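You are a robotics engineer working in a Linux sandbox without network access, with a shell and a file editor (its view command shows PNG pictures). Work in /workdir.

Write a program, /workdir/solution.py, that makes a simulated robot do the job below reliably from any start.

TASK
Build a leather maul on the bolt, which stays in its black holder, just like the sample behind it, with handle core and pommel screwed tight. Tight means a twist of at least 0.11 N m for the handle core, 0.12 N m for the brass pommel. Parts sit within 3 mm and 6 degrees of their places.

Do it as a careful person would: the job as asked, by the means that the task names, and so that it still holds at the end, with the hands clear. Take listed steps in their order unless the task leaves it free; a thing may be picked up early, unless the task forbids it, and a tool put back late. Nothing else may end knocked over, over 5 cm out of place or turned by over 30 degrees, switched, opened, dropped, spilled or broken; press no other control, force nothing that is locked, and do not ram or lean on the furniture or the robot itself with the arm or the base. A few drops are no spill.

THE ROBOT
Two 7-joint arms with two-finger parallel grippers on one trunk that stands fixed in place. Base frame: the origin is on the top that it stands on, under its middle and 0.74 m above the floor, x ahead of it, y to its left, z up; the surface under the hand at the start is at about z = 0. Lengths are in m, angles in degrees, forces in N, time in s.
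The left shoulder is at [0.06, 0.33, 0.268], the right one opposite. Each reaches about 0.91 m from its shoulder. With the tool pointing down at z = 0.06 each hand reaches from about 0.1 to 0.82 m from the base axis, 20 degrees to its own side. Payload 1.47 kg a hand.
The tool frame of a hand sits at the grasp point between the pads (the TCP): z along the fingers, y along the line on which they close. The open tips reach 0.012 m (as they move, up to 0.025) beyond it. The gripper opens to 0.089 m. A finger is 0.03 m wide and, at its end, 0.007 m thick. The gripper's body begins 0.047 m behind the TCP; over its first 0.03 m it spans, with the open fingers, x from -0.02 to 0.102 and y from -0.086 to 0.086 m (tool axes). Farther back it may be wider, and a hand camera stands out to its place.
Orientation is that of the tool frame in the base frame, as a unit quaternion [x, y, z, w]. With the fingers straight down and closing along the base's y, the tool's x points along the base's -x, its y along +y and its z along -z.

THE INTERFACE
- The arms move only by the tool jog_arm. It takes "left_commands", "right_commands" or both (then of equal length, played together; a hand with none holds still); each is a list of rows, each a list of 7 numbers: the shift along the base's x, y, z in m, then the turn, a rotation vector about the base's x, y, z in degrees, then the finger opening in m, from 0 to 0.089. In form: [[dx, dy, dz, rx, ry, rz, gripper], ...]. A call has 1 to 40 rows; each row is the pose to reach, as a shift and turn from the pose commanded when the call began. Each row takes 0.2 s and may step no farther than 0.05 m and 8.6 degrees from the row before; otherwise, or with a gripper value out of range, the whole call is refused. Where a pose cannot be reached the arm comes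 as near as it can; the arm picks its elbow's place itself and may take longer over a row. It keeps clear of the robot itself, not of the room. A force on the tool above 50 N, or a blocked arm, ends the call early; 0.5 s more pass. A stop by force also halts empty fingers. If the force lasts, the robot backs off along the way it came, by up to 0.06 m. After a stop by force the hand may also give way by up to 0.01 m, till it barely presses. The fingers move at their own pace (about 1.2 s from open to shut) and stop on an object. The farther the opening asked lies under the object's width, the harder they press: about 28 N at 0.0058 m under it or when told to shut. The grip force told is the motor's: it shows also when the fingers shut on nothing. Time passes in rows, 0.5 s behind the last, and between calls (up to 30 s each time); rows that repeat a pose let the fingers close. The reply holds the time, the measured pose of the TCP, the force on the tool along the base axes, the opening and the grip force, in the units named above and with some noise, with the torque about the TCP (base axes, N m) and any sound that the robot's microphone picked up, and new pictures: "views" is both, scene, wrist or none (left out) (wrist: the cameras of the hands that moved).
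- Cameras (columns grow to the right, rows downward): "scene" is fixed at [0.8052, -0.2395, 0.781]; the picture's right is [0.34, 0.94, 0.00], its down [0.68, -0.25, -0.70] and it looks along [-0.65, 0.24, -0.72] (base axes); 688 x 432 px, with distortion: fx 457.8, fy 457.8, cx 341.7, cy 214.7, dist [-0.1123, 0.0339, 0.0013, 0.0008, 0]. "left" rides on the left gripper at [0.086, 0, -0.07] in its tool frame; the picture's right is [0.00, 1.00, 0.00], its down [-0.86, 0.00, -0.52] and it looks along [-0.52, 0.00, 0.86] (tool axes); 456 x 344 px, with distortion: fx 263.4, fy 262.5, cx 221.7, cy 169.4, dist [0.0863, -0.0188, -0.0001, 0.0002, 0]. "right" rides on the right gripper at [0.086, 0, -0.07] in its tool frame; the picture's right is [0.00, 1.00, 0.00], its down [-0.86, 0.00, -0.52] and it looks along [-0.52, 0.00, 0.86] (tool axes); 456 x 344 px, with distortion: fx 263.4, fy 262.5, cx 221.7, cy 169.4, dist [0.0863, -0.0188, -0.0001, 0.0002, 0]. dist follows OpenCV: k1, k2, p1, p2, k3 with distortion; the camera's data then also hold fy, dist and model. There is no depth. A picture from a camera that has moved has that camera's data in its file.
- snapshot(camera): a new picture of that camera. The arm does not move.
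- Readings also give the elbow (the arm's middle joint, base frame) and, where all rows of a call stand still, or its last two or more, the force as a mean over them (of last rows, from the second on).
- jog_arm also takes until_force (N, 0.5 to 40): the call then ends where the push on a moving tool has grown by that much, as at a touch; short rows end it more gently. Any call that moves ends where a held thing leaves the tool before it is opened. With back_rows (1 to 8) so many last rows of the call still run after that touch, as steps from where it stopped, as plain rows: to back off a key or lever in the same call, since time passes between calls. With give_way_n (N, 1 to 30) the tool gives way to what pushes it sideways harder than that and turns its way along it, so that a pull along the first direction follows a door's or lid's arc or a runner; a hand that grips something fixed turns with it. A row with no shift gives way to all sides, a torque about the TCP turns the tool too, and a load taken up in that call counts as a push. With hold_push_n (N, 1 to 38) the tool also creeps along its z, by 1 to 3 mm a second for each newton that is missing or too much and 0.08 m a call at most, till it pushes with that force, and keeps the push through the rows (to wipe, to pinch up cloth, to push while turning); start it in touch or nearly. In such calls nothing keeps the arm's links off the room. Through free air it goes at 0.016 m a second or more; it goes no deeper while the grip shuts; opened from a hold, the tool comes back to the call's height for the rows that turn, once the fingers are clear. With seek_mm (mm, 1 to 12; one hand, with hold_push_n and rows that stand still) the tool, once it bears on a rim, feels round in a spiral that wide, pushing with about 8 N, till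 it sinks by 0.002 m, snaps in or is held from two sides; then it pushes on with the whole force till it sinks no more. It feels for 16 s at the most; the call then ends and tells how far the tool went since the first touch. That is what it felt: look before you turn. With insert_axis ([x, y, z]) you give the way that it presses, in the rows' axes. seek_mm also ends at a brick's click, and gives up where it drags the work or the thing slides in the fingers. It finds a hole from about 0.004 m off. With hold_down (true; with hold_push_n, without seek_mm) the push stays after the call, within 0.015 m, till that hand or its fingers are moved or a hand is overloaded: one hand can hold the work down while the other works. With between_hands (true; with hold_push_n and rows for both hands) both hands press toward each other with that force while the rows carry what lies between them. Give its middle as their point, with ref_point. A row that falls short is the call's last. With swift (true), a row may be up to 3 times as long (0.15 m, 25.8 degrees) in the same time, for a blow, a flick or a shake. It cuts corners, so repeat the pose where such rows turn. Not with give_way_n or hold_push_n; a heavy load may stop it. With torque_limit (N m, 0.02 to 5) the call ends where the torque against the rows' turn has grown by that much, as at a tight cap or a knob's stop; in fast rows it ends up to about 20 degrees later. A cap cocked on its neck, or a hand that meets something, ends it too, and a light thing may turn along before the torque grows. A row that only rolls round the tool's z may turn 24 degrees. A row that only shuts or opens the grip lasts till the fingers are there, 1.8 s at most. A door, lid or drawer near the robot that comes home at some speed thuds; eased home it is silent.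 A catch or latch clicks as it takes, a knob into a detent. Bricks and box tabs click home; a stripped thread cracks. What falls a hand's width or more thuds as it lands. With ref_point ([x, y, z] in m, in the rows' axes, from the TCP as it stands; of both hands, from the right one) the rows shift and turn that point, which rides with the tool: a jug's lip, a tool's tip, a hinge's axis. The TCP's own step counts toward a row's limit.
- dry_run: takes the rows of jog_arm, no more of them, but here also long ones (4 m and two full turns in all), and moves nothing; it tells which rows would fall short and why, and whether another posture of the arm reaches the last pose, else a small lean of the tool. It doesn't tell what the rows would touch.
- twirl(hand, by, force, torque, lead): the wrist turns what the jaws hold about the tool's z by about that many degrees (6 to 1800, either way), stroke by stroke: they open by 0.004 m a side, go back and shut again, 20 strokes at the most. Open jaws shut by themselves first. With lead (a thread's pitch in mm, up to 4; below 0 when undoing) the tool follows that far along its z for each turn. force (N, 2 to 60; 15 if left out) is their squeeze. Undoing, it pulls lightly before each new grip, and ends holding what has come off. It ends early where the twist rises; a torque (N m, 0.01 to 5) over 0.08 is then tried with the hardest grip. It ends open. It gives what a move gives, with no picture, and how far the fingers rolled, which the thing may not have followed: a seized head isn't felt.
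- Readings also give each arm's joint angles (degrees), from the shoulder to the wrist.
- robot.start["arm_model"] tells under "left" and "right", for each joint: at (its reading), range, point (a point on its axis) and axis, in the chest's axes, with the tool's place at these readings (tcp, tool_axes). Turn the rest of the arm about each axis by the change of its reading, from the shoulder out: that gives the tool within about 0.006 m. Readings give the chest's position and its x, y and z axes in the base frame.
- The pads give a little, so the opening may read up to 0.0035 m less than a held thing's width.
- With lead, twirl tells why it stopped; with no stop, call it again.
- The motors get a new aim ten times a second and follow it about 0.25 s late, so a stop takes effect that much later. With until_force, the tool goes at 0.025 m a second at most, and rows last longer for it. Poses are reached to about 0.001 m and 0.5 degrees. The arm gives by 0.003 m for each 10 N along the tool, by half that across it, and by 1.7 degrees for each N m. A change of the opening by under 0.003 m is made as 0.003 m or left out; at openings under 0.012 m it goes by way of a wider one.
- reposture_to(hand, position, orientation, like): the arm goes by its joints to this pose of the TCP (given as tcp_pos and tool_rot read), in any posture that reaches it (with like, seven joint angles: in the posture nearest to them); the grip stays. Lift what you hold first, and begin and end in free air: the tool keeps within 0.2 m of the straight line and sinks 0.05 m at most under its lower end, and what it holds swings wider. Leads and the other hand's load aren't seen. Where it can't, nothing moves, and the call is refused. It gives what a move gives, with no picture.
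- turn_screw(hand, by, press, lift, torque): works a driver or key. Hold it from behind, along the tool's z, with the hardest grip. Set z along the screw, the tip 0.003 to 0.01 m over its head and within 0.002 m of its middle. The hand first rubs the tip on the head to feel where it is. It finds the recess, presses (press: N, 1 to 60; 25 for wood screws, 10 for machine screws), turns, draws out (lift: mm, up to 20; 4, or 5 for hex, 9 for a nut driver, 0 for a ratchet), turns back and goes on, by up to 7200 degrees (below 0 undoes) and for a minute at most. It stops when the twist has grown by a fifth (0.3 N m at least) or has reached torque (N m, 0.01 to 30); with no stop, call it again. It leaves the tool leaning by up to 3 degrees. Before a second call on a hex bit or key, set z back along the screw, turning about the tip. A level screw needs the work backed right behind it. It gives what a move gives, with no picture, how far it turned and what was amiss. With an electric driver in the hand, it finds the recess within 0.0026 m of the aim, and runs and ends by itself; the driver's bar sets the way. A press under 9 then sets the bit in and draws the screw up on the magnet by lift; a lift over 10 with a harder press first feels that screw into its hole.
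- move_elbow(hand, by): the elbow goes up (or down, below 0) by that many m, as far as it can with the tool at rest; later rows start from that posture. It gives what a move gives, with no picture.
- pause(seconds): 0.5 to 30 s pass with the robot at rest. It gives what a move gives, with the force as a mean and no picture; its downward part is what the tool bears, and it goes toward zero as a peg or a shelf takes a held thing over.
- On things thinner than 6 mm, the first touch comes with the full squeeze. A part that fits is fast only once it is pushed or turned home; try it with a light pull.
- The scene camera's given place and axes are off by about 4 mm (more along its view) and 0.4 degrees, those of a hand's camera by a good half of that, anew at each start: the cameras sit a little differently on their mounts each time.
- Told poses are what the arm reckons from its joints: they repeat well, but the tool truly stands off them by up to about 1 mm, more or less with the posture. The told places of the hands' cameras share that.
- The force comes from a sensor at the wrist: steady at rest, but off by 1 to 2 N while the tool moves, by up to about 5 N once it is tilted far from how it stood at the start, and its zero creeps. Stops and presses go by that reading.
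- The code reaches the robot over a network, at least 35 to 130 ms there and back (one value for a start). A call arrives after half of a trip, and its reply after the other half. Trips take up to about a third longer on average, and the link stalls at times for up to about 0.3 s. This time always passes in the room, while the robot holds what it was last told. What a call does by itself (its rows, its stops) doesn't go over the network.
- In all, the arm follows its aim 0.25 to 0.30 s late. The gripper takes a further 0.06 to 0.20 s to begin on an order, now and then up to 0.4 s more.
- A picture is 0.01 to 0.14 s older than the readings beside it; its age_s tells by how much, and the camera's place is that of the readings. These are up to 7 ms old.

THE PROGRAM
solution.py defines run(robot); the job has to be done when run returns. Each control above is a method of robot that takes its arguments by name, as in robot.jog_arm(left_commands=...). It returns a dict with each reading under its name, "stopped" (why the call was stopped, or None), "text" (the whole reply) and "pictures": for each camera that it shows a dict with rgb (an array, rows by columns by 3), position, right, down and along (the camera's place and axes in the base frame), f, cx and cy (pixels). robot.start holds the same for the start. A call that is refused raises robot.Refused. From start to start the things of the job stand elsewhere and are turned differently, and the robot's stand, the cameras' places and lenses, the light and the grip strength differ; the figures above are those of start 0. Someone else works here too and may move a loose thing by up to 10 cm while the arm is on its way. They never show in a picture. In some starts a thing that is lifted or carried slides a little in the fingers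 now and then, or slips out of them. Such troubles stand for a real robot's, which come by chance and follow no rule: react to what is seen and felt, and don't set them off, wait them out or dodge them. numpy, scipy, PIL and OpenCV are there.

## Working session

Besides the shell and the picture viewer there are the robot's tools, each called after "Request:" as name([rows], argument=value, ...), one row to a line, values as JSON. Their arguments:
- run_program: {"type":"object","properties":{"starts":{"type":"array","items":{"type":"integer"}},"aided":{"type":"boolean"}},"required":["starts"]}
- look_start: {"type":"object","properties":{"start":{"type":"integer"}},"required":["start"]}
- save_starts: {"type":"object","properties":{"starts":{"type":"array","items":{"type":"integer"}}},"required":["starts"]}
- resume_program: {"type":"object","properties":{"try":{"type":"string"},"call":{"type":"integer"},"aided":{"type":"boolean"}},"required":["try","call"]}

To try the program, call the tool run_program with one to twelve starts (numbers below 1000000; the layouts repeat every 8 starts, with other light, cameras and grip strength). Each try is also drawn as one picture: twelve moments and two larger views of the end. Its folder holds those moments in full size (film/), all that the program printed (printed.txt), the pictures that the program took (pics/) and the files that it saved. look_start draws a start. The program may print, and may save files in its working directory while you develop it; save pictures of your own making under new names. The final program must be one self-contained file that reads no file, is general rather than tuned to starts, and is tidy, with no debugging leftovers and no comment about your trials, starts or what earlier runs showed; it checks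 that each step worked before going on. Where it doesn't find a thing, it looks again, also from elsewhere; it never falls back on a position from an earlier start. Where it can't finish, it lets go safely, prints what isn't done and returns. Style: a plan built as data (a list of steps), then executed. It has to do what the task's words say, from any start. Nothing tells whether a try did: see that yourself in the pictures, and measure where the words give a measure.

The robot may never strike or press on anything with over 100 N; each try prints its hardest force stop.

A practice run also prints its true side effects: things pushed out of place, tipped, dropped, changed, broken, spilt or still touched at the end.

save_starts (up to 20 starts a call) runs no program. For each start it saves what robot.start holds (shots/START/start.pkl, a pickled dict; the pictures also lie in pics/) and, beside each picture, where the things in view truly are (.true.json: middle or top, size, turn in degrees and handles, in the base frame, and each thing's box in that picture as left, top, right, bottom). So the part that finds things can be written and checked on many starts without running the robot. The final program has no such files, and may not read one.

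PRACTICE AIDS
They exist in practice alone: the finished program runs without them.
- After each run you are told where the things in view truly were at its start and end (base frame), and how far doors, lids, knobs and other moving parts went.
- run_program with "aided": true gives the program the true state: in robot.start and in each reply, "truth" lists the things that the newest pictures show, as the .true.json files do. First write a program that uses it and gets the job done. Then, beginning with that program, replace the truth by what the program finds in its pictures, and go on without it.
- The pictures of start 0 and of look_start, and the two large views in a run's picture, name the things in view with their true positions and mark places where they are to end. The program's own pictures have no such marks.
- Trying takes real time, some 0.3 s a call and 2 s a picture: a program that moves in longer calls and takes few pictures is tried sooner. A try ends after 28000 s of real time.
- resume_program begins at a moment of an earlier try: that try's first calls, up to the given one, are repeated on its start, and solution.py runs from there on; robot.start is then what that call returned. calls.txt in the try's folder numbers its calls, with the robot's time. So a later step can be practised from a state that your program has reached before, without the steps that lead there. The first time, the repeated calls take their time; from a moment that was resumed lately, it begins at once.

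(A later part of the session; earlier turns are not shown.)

View /workdir/tmp/m0.png

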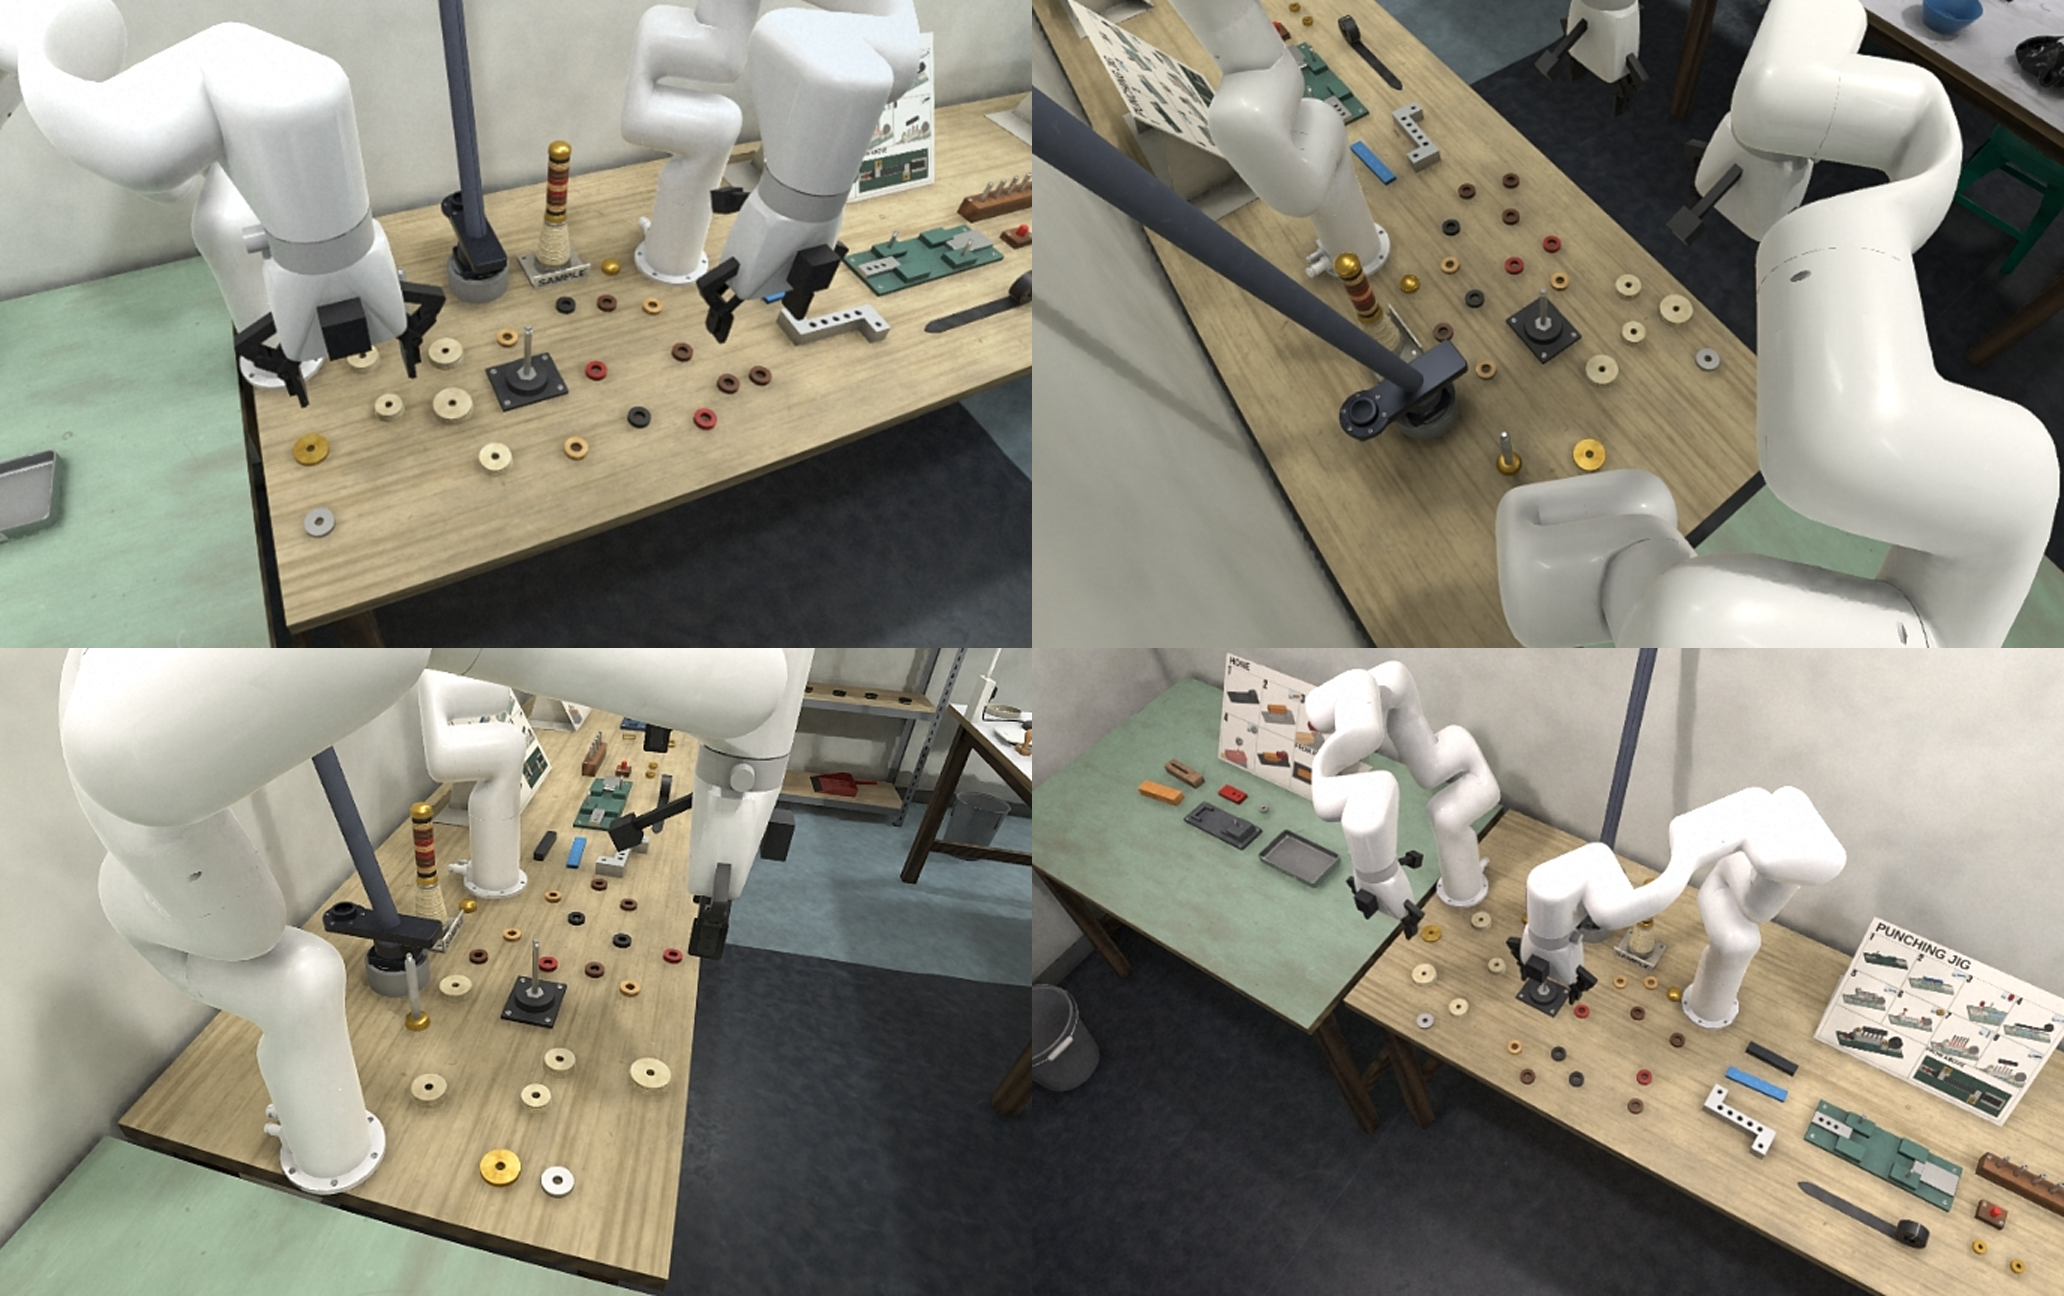

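View /workdir/tmp/m1.png

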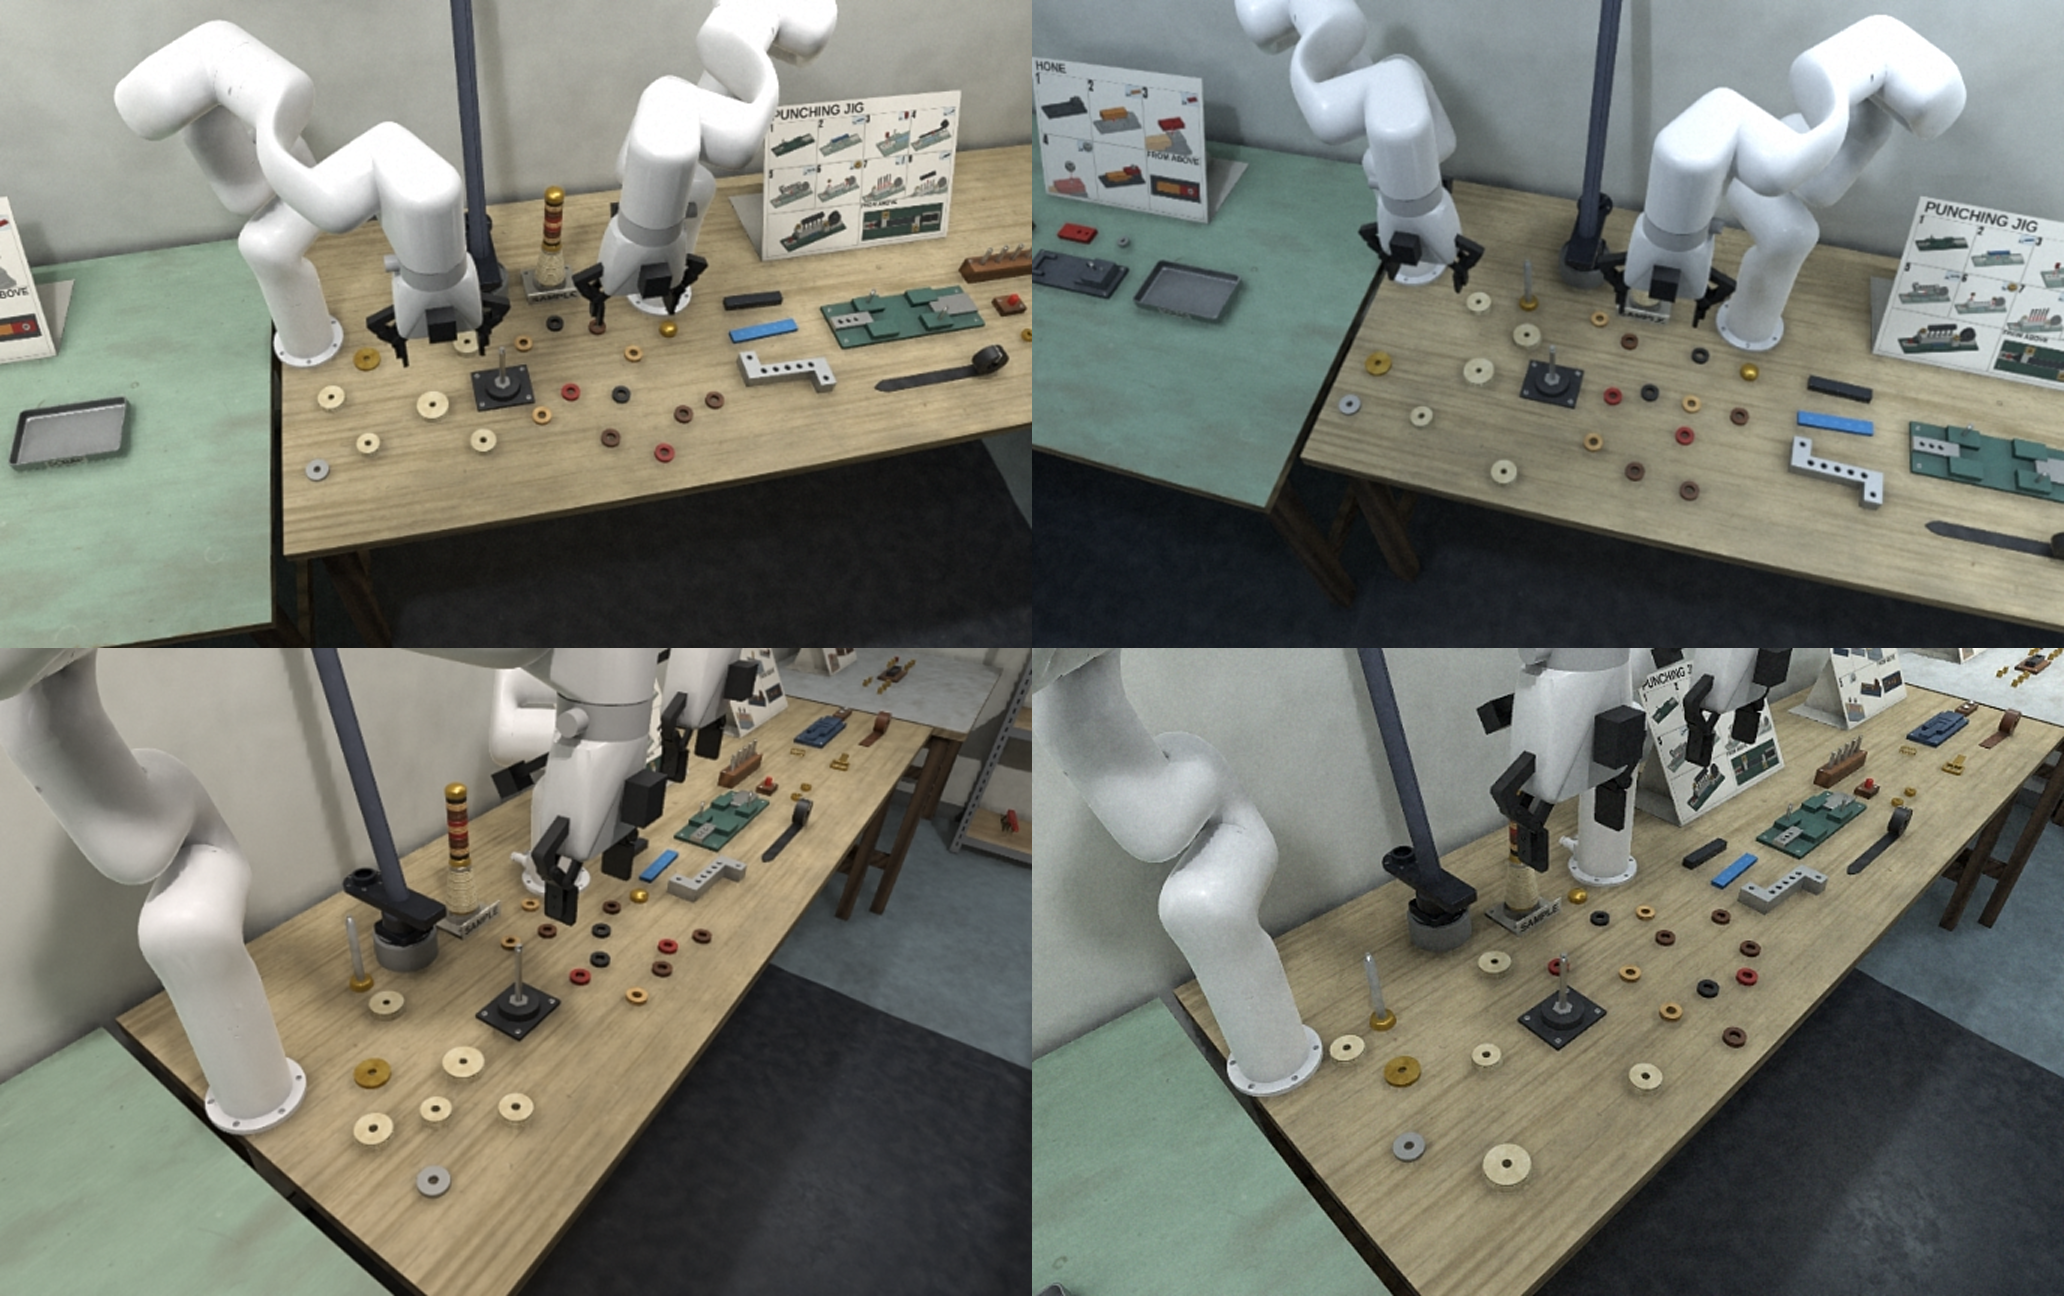

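```bash
cd /workdir; python3 -c "
import cv2,numpy as np
a=cv2.imread('shots/0/pics/000_scene.png')[80:280,310:450]
b=cv2.imread('shots/6/pics/000_scene.png')[70:270,210:400]
c=cv2.imread('shots/2/pics/000_scene.png')[80:280,230:400]
ims=[cv2.resize(i,None,fx=4,fy=4,interpolation=cv2.INTER_CUBIC) for i in (a,b,c)]
cv2.imwrite('tmp/z.png',np.hstack(ims))
"
```

```text
(no output)
```

View /workdir/tmp/z.png

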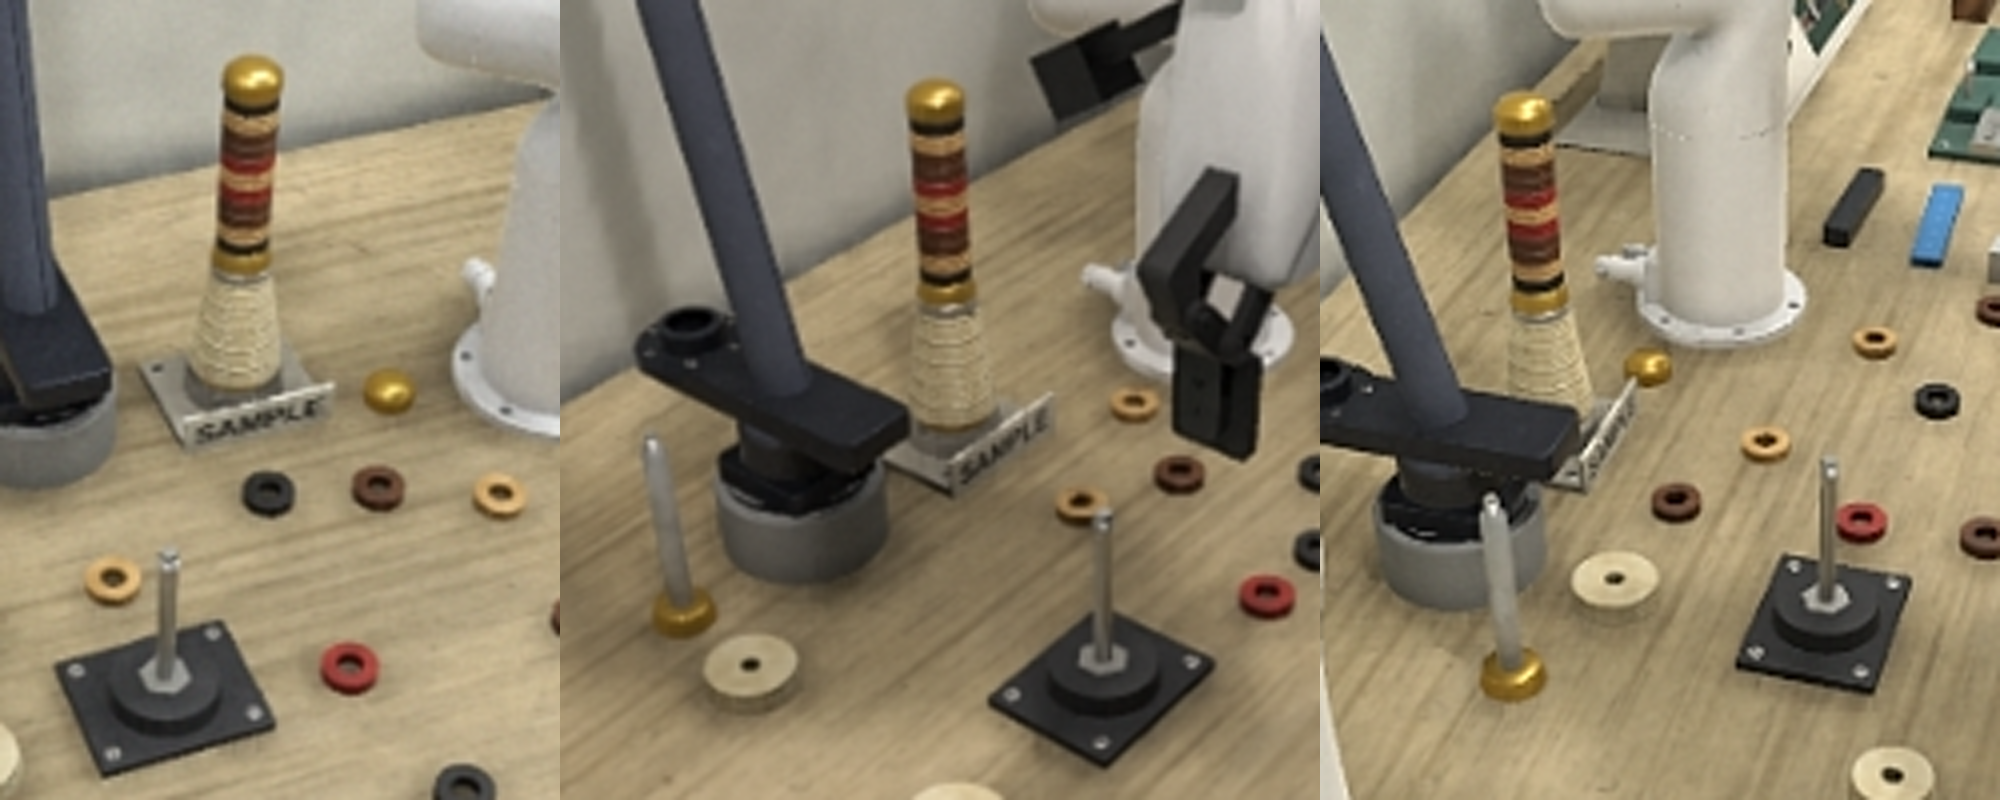

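```bash
cd /workdir; cat > solution.py <<'EOF'
import numpy as np, pickle
from scipy.spatial.transform import Rotation as Rot

def down(yaw, tilt=0):
    return Rot.from_euler('z', yaw, degrees=True)*Rot.from_euler('x',180,degrees=True)*Rot.from_euler('y',tilt,degrees=True)

class R:
    def __init__(s, robot):
        s.r=robot; s.last=robot.start; s.log=[]
        s.yaw={'left':180.,'right':180.}; s.tilt={'left':0.,'right':0.}
    def pose(s,h):
        return np.array(s.last[h+'_tcp_pos']), Rot.from_quat(s.last[h+'_tool_rot'])
    def go(s,h,p,yaw,tilt=0,g=0.089,views='wrist'):
        p0,R0=s.pose(h); y0=s.yaw[h]; t0=s.tilt[h]
        n=int(max(1,np.ceil(np.linalg.norm(p-p0)/0.03),np.ceil((abs(yaw-y0)+abs(tilt-t0))/7.5)))
        rows=[]
        for i in range(1,n+1):
            f=i/n
            rv=(down(y0+(yaw-y0)*f,t0+(tilt-t0)*f)*R0.inv()).as_rotvec(degrees=True)
            rows.append([*((np.array(p)-p0)*f),*rv,g])
        rows.append(rows[-1])
        rows=[[float(v) for v in r] for r in rows]
        s.last=s.r.jog_arm(**{h+'_commands':rows},views=views)
        s.yaw[h]=yaw; s.tilt[h]=tilt
        s.log.append(s.last)
        print(h,p,yaw,tilt,'->',s.last[h+'_tcp_pos'],s.last[h+'_joint angles'],s.last[h+'_elbow'],s.last['stopped'],s.last['time_s'])
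        return s.last

def run(robot):
    r=R(robot)
    try:
        r.go('right',[0.36,-0.22,0.30],90,views='none')
        o=r.go('right',[0.30,-0.22,0.30],0)
        print(o['text'])
        r.go('left',[0.36,0.22,0.30],270,views='none')
        r.go('left',[0.30,0.22,0.30],360,views='both')
        r.go('left',[0.24,0.15,0.24],360)
        r.go('left',[0.20,0.12,0.16],360,-25)
        r.go('left',[0.24,0.15,0.24],360)
        r.go('left',[0.30,0.30,0.30],360)
        r.go('right',[0.24,-0.15,0.24],0)
        r.go('right',[0.24,0.0,0.18],0,views='both')
        r.go('right',[0.28,0.0,0.14],0)
        r.go('right',[0.14,-0.13,0.16],0,views='both')
        r.go('right',[0.30,-0.22,0.30],0)
    finally:
        pickle.dump(r.log,open('log.pkl','wb'))
EOF
```

```text
(no output)
```

Request:
run_program(starts=[0], aided=true)

```text
start 0: the program ran to its end; ended at 30 s after 13 calls; force stops 0; side effects: none; picture: runs/003_start0/film.png
truly, at the start (base frame, m): wide brass plate middle [0.24, -0.314, 0.004], turned 92.0 degrees; largest rawhide disc middle [0.234, -0.114, 0.007], turned 112.0 degrees; large rawhide disc middle [0.138, -0.096, 0.007], turned 60.0 degrees; middling rawhide disc middle [0.106, -0.215, 0.007], turned 57.0 degrees; small rawhide disc middle [0.336, -0.086, 0.007], turned 126.0 degrees; smallest rawhide disc middle [0.208, -0.199, 0.007], turned 72.0 degrees; steel spacer middle [0.351, -0.321, 0.004], turned 129.0 degrees; leather washer middle [0.101, 0.114, 0.005], turned 100.0 degrees; leather washer middle [0.356, 0.021, 0.005], turned 120.0 degrees; leather washer middle [0.119, 0.179, 0.005], turned 95.0 degrees; leather washer middle [0.333, 0.329, 0.005], turned 92.0 degrees; leather washer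 middle [0.242, 0.103, 0.005], turned 126.0 degrees; leather washer middle [0.15, 0.245, 0.005], turned 68.0 degrees; leather washer middle [0.373, 0.211, 0.005], turned 88.0 degrees; leather washer middle [0.33, 0.275, 0.005], turned 105.0 degrees; leather washer middle [0.253, 0.242, 0.005], turned 110.0 degrees
truly, at the end (base frame, m): wide brass plate middle [0.24, -0.314, 0.004], turned 92.0 degrees; largest rawhide disc middle [0.234, -0.114, 0.007], turned 112.0 degrees; large rawhide disc middle [0.138, -0.096, 0.007], turned 60.0 degrees; middling rawhide disc middle [0.106, -0.215, 0.007], turned 57.0 degrees; small rawhide disc middle [0.336, -0.086, 0.007], turned 126.0 degrees; smallest rawhide disc middle [0.208, -0.199, 0.007], turned 72.0 degrees; steel spacer middle [0.351, -0.321, 0.004], turned 129.0 degrees; leather washer middle [0.101, 0.114, 0.005], turned 100.0 degrees; leather washer middle [0.356, 0.021, 0.005], turned 120.0 degrees; leather washer middle [0.119, 0.179, 0.005], turned 95.0 degrees; leather washer middle [0.333, 0.329, 0.005], turned 92.0 degrees; leather washer middle [0.242, 0.103, 0.005], turned 126.0 degrees; leather washer middle [0.15, 0.245, 0.005], turned 68.0 degrees; leather washer middle [0.373, 0.211, 0.005], turned 88.0 degrees; leather washer middle [0.33, 0.275, 0.005], turned 105.0 degrees; leather washer middle [0.253, 0.242, 0.005], turned 110.0 degrees
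1.9, -35.3, -24.1, 133.6, -13.9, 79.4, -55.3] [-0.0031, -0.4459, 0.535] None 3.3
right [0.3, -0.22, 0.3] 0 0 -> [0.2999, -0.2205, 0.2997] [29.5, -43.3, -3.6, 141.2, -2.3, 82.1, 27.2] [-0.0799, -0.4129, 0.5169] None 6.6
time_s: 6.6
left_tcp_pos: [0.4293, 0.1726, 0.2802]
left_tool_rot: [-0.001, 1.0, -0.001, 0.0]
left_wrist_force: [0.0, 0.0, 0.0]
left_ft_torque: [0.0, 0.01, 0.0]
left_finger_gap: 0.0888
left_gripper_force: 0.0
left_joint angles: [39.2, -15.3, -14.5, 123.6, -3.9, 71.2, -153.4]
left_elbow: [0.0461, 0.3581, 0.564]
right_tcp_pos: [0.2999, -0.2205, 0.2997]
right_tool_rot: [1.0, 0.0, -0.001, -0.002]
right_wrist_force: [-0.2, 0.1, 0.1]
right_ft_torque: [-0.01, -0.04, 0.0]
right_finger_gap: 0.0888
right_gripper_force: 0.0
right_joint angles: [29.5, -43.3, -3.6, 141.2, -2.3, 82.1, 27.2]
right_elbow: [-0.0799, -0.4129, 0.5169]
right joints allow a turn about the tool's z of: [200.0, -290.0]
chest position: [0.0001, -0.0001, 0.268]
chest axes: [[1.0, 0.0, 0.0], [0.0, 1.0, 0.0], [0.0, 0.0, 1.0]]
left [0.36, 0.22, 0.3] 270 0 -> [0.36, 0.2199, 0.3002] [22.4, -31.6, -1.7, 134.0, -1.0, 77.3, -68.7] [-0.0399, 0.373, 0.545] None 9.8
left [0.3, 0.22, 0.3] 360 0 -> [0.3, 0.2201, 0.2999] [2.7, -45.2, 15.1, 140.9, 10.8, 83.3, 12.0] [-0.1129, 0.324, 0.51] None 13.1
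left [0.24, 0.15, 0.24] 360 0 -> [0.2403, 0.1497, 0.2399] [10.1, -51.6, 26.8, 151.2, 21.2, 78.0, 23.2] [-0.1421, 0.342, 0.4871] None 14.8
left [0.2, 0.12, 0.16] 360 -25 -> [0.1987, 0.1199, 0.1605] [9.6, -26.7, 30.5, 149.7, 27.8, 77.7, 22.7] [-0.0341, 0.3189, 0.55] None 16.5
left [0.24, 0.15, 0.24] 360 0 -> [0.241, 0.1505, 0.2399] [9.6, -51.6, 26.9, 151.1, 21.4, 78.1, 22.8] [-0.1419, 0.3399, 0.4871] None 18.2
left [0.3, 0.3, 0.3] 360 0 -> [0.3004, 0.3002, 0.2996] [0.0, -48.1, 4.6, 143.6, 3.6, 84.5, 2.6] [-0.123, 0.3259, 0.5031] None 20.2
right [0.24, -0.15, 0.24] 0 0 -> [0.2402, -0.1499, 0.2398] [34.8, -45.9, 8.0, 152.1, 6.2, 73.6, 38.5] [-0.0871, -0.423, 0.5089] None 21.9
right [0.24, 0.0, 0.18] 0 0 -> [0.2393, 0.0008, 0.1799] [35.7, -15.8, 25.0, 140.1, 7.6, 54.9, 55.4] [0.0191, -0.332, 0.563] None 24.0
right [0.28, 0.0, 0.14] 0 0 -> [0.28, -0.0007, 0.1403] [32.6, -7.5, 23.3, 140.1, 4.4, 46.7, 52.7] [0.0569, -0.3069, 0.565] None 25.3
right [0.14, -0.13, 0.16] 0 0 -> [0.1403, -0.1303, 0.1598] [48.4, -55.5, 19.8, 168.2, 17.5, 66.8, 52.8] [-0.0951, -0.4781, 0.4748] None 27.6
right [0.3, -0.22, 0.3] 0 0 -> [0.3006, -0.2199, 0.3] [32.0, -43.1, -5.2, 140.9, -3.6, 82.2, 28.7] [-0.075, -0.4201, 0.5179] None 30.1
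```

```bash
cd /workdir; ls runs/003_start0 runs/003_start0/pics | head -70; cat runs/003_start0/calls.txt | cut -c1-150 | head; cat > mont.py <<'EOF'
import cv2,sys,numpy as np
def mont(files,out,cols=3,scale=1.5,label=True):
    ims=[]
    for f in files:
        i=cv2.imread(f) if isinstance(f,str) else f
        i=cv2.resize(i,None,fx=scale,fy=scale,interpolation=cv2.INTER_CUBIC)
        if label and isinstance(f,str): cv2.putText(i,f.split('/')[-1],(3,14),0,0.5,(0,255,255),1)
        ims.append(i)
    h=max(i.shape[0] for i in ims); w=max(i.shape[1] for i in ims)
    rows=(len(ims)+cols-1)//cols
    M=np.zeros((rows*h,cols*w,3),np.uint8)
    for k,i in enumerate(ims):
        M[k//cols*h:k//cols*h+i.shape[0],k%cols*w:k%cols*w+i.shape[1]]=i
    cv2.imwrite(out,M)
if __name__=='__main__':
    mont(sys.argv[4:],sys.argv[1],int(sys.argv[2]),float(sys.argv[3]))
EOF
python3 mont.py tmp/a.png 4 1.1 $(ls runs/003_start0/pics/*_{left,right}.png | grep -v 000_)
```

```text
runs/003_start0:
calls.txt
film
film.png
log.pkl
pics
printed.txt
solution.py

runs/003_start0/pics:
000_left.json
000_left.png
000_right.json
000_right.png
000_scene.json
000_scene.png
002_right.json
002_right.png
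005_left.json
005_left.png
005_scene.json
005_scene.png
006_left.json
006_left.png
007_left.json
007_left.png
008_left.json
008_left.png
010_left.json
010_left.png
011_right.json
011_right.png
012_right.json
012_right.png
012_scene.json
012_scene.png
013_right.json
013_right.png
014_right.json
014_right.png
014_scene.json
014_scene.png
015_right.json
015_right.png
1 3.3 s jog_arm
2 6.6 s jog_arm
3 9.8 s jog_arm
4 13.1 s jog_arm
5 14.8 s jog_arm
6 16.5 s jog_arm
7 18.2 s jog_arm
8 20.2 s jog_arm
9 21.9 s jog_arm
10 24.0 s jog_arm
```

View /workdir/tmp/a.png

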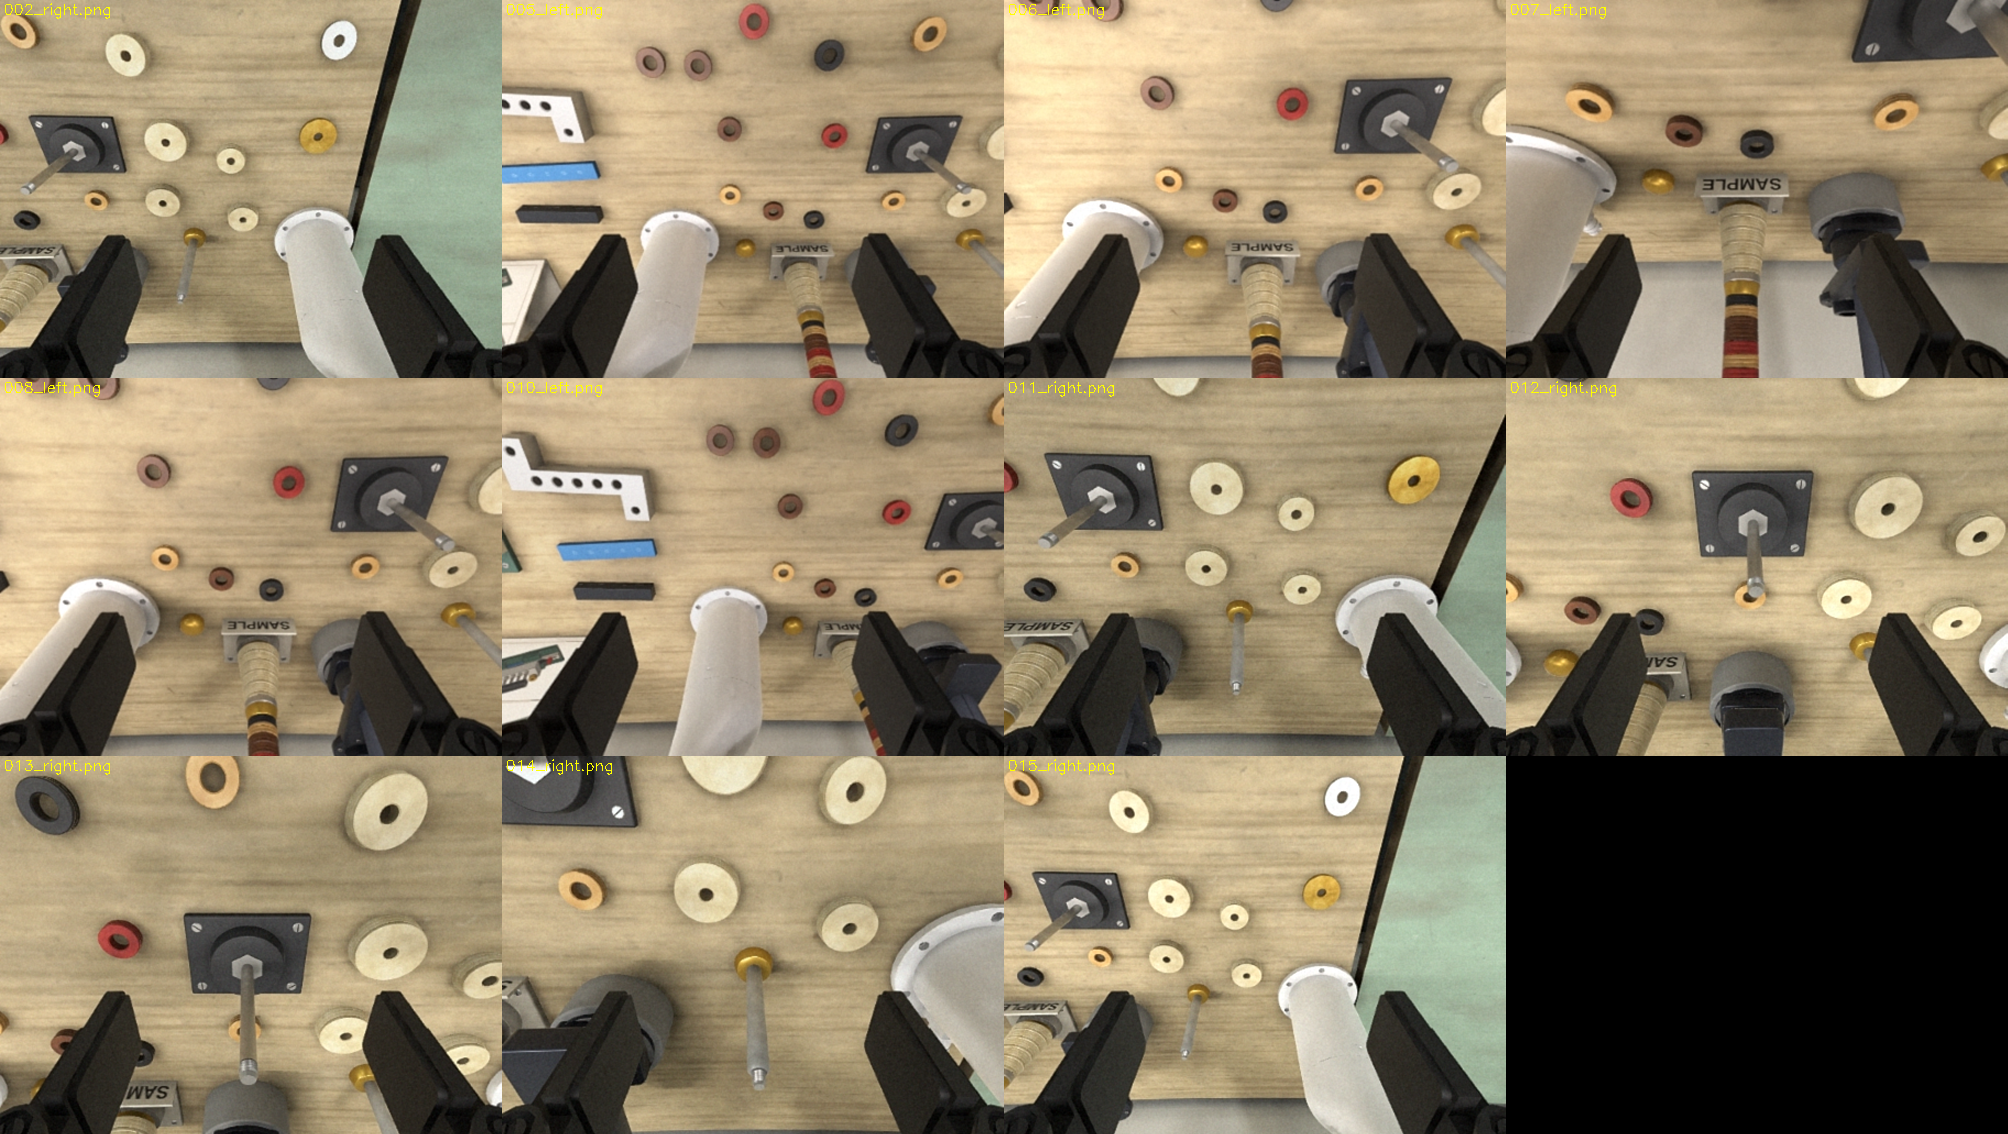

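```bash
cd /workdir; python3 -c "
import pickle,cv2,numpy as np
L=pickle.load(open('runs/003_start0/log.pkl','rb'))
print(L[1].keys())
names=set()
for o in L:
    t=o.get('truth')
    if t:
        for x in (t if isinstance(t,list) else t['things']): names.add((x['name'],tuple(x['centre'])))
print(sorted(names))
print(L[1]['truth'][0] if isinstance(L[1]['truth'],list) else L[1]['truth'].keys())
a=cv2.imread('runs/003_start0/pics/007_left.png')[140:344,160:280]
b=cv2.imread('runs/003_start0/pics/013_right.png')[130:334,160:290]
c=cv2.imread('runs/003_start0/pics/014_right.png')[130:334,170:290]
ims=[cv2.resize(i,None,fx=5,fy=5,interpolation=cv2.INTER_CUBIC) for i in (a,b,c)]
cv2.imwrite('tmp/z.png',np.hstack(ims))
"
```

```text
dict_keys(['stopped', 'text', 'time_s', 'left_tcp_pos', 'left_tool_rot', 'left_wrist_force', 'left_ft_torque', 'left_finger_gap', 'left_gripper_force', 'left_joint angles', 'left_elbow', 'right_tcp_pos', 'right_tool_rot', 'right_wrist_force', 'right_ft_torque', 'right_finger_gap', 'right_gripper_force', 'right_joint angles', 'right_elbow', "right joints allow a turn about the tool's z of", 'chest position', 'chest axes', 'truth', 'pictures'])
[('large rawhide disc', (0.138, -0.096, 0.007)), ('largest rawhide disc', (0.234, -0.114, 0.007)), ('leather washer', (0.101, 0.114, 0.005)), ('leather washer', (0.119, 0.179, 0.005)), ('leather washer', (0.15, 0.245, 0.005)), ('leather washer', (0.242, 0.103, 0.005)), ('leather washer', (0.253, 0.242, 0.005)), ('leather washer', (0.33, 0.275, 0.005)), ('leather washer', (0.333, 0.329, 0.005)), ('leather washer', (0.356, 0.021, 0.005)), ('leather washer', (0.373, 0.211, 0.005)), ('middling rawhide disc', (0.106, -0.215, 0.007)), ('small rawhide disc', (0.336, -0.086, 0.007)), ('smallest rawhide disc', (0.208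, -0.199, 0.007)), ('steel spacer', (0.351, -0.321, 0.004)), ('wide brass plate', (0.24, -0.314, 0.004))]
{'name': 'wide brass plate', 'centre': [0.24, -0.314, 0.004], 'size': [0.048, 0.048, 0.008], 'yaw': 92.0, 'tilt': 0, 'foot_top_z': [0.0, 0.008]}
```

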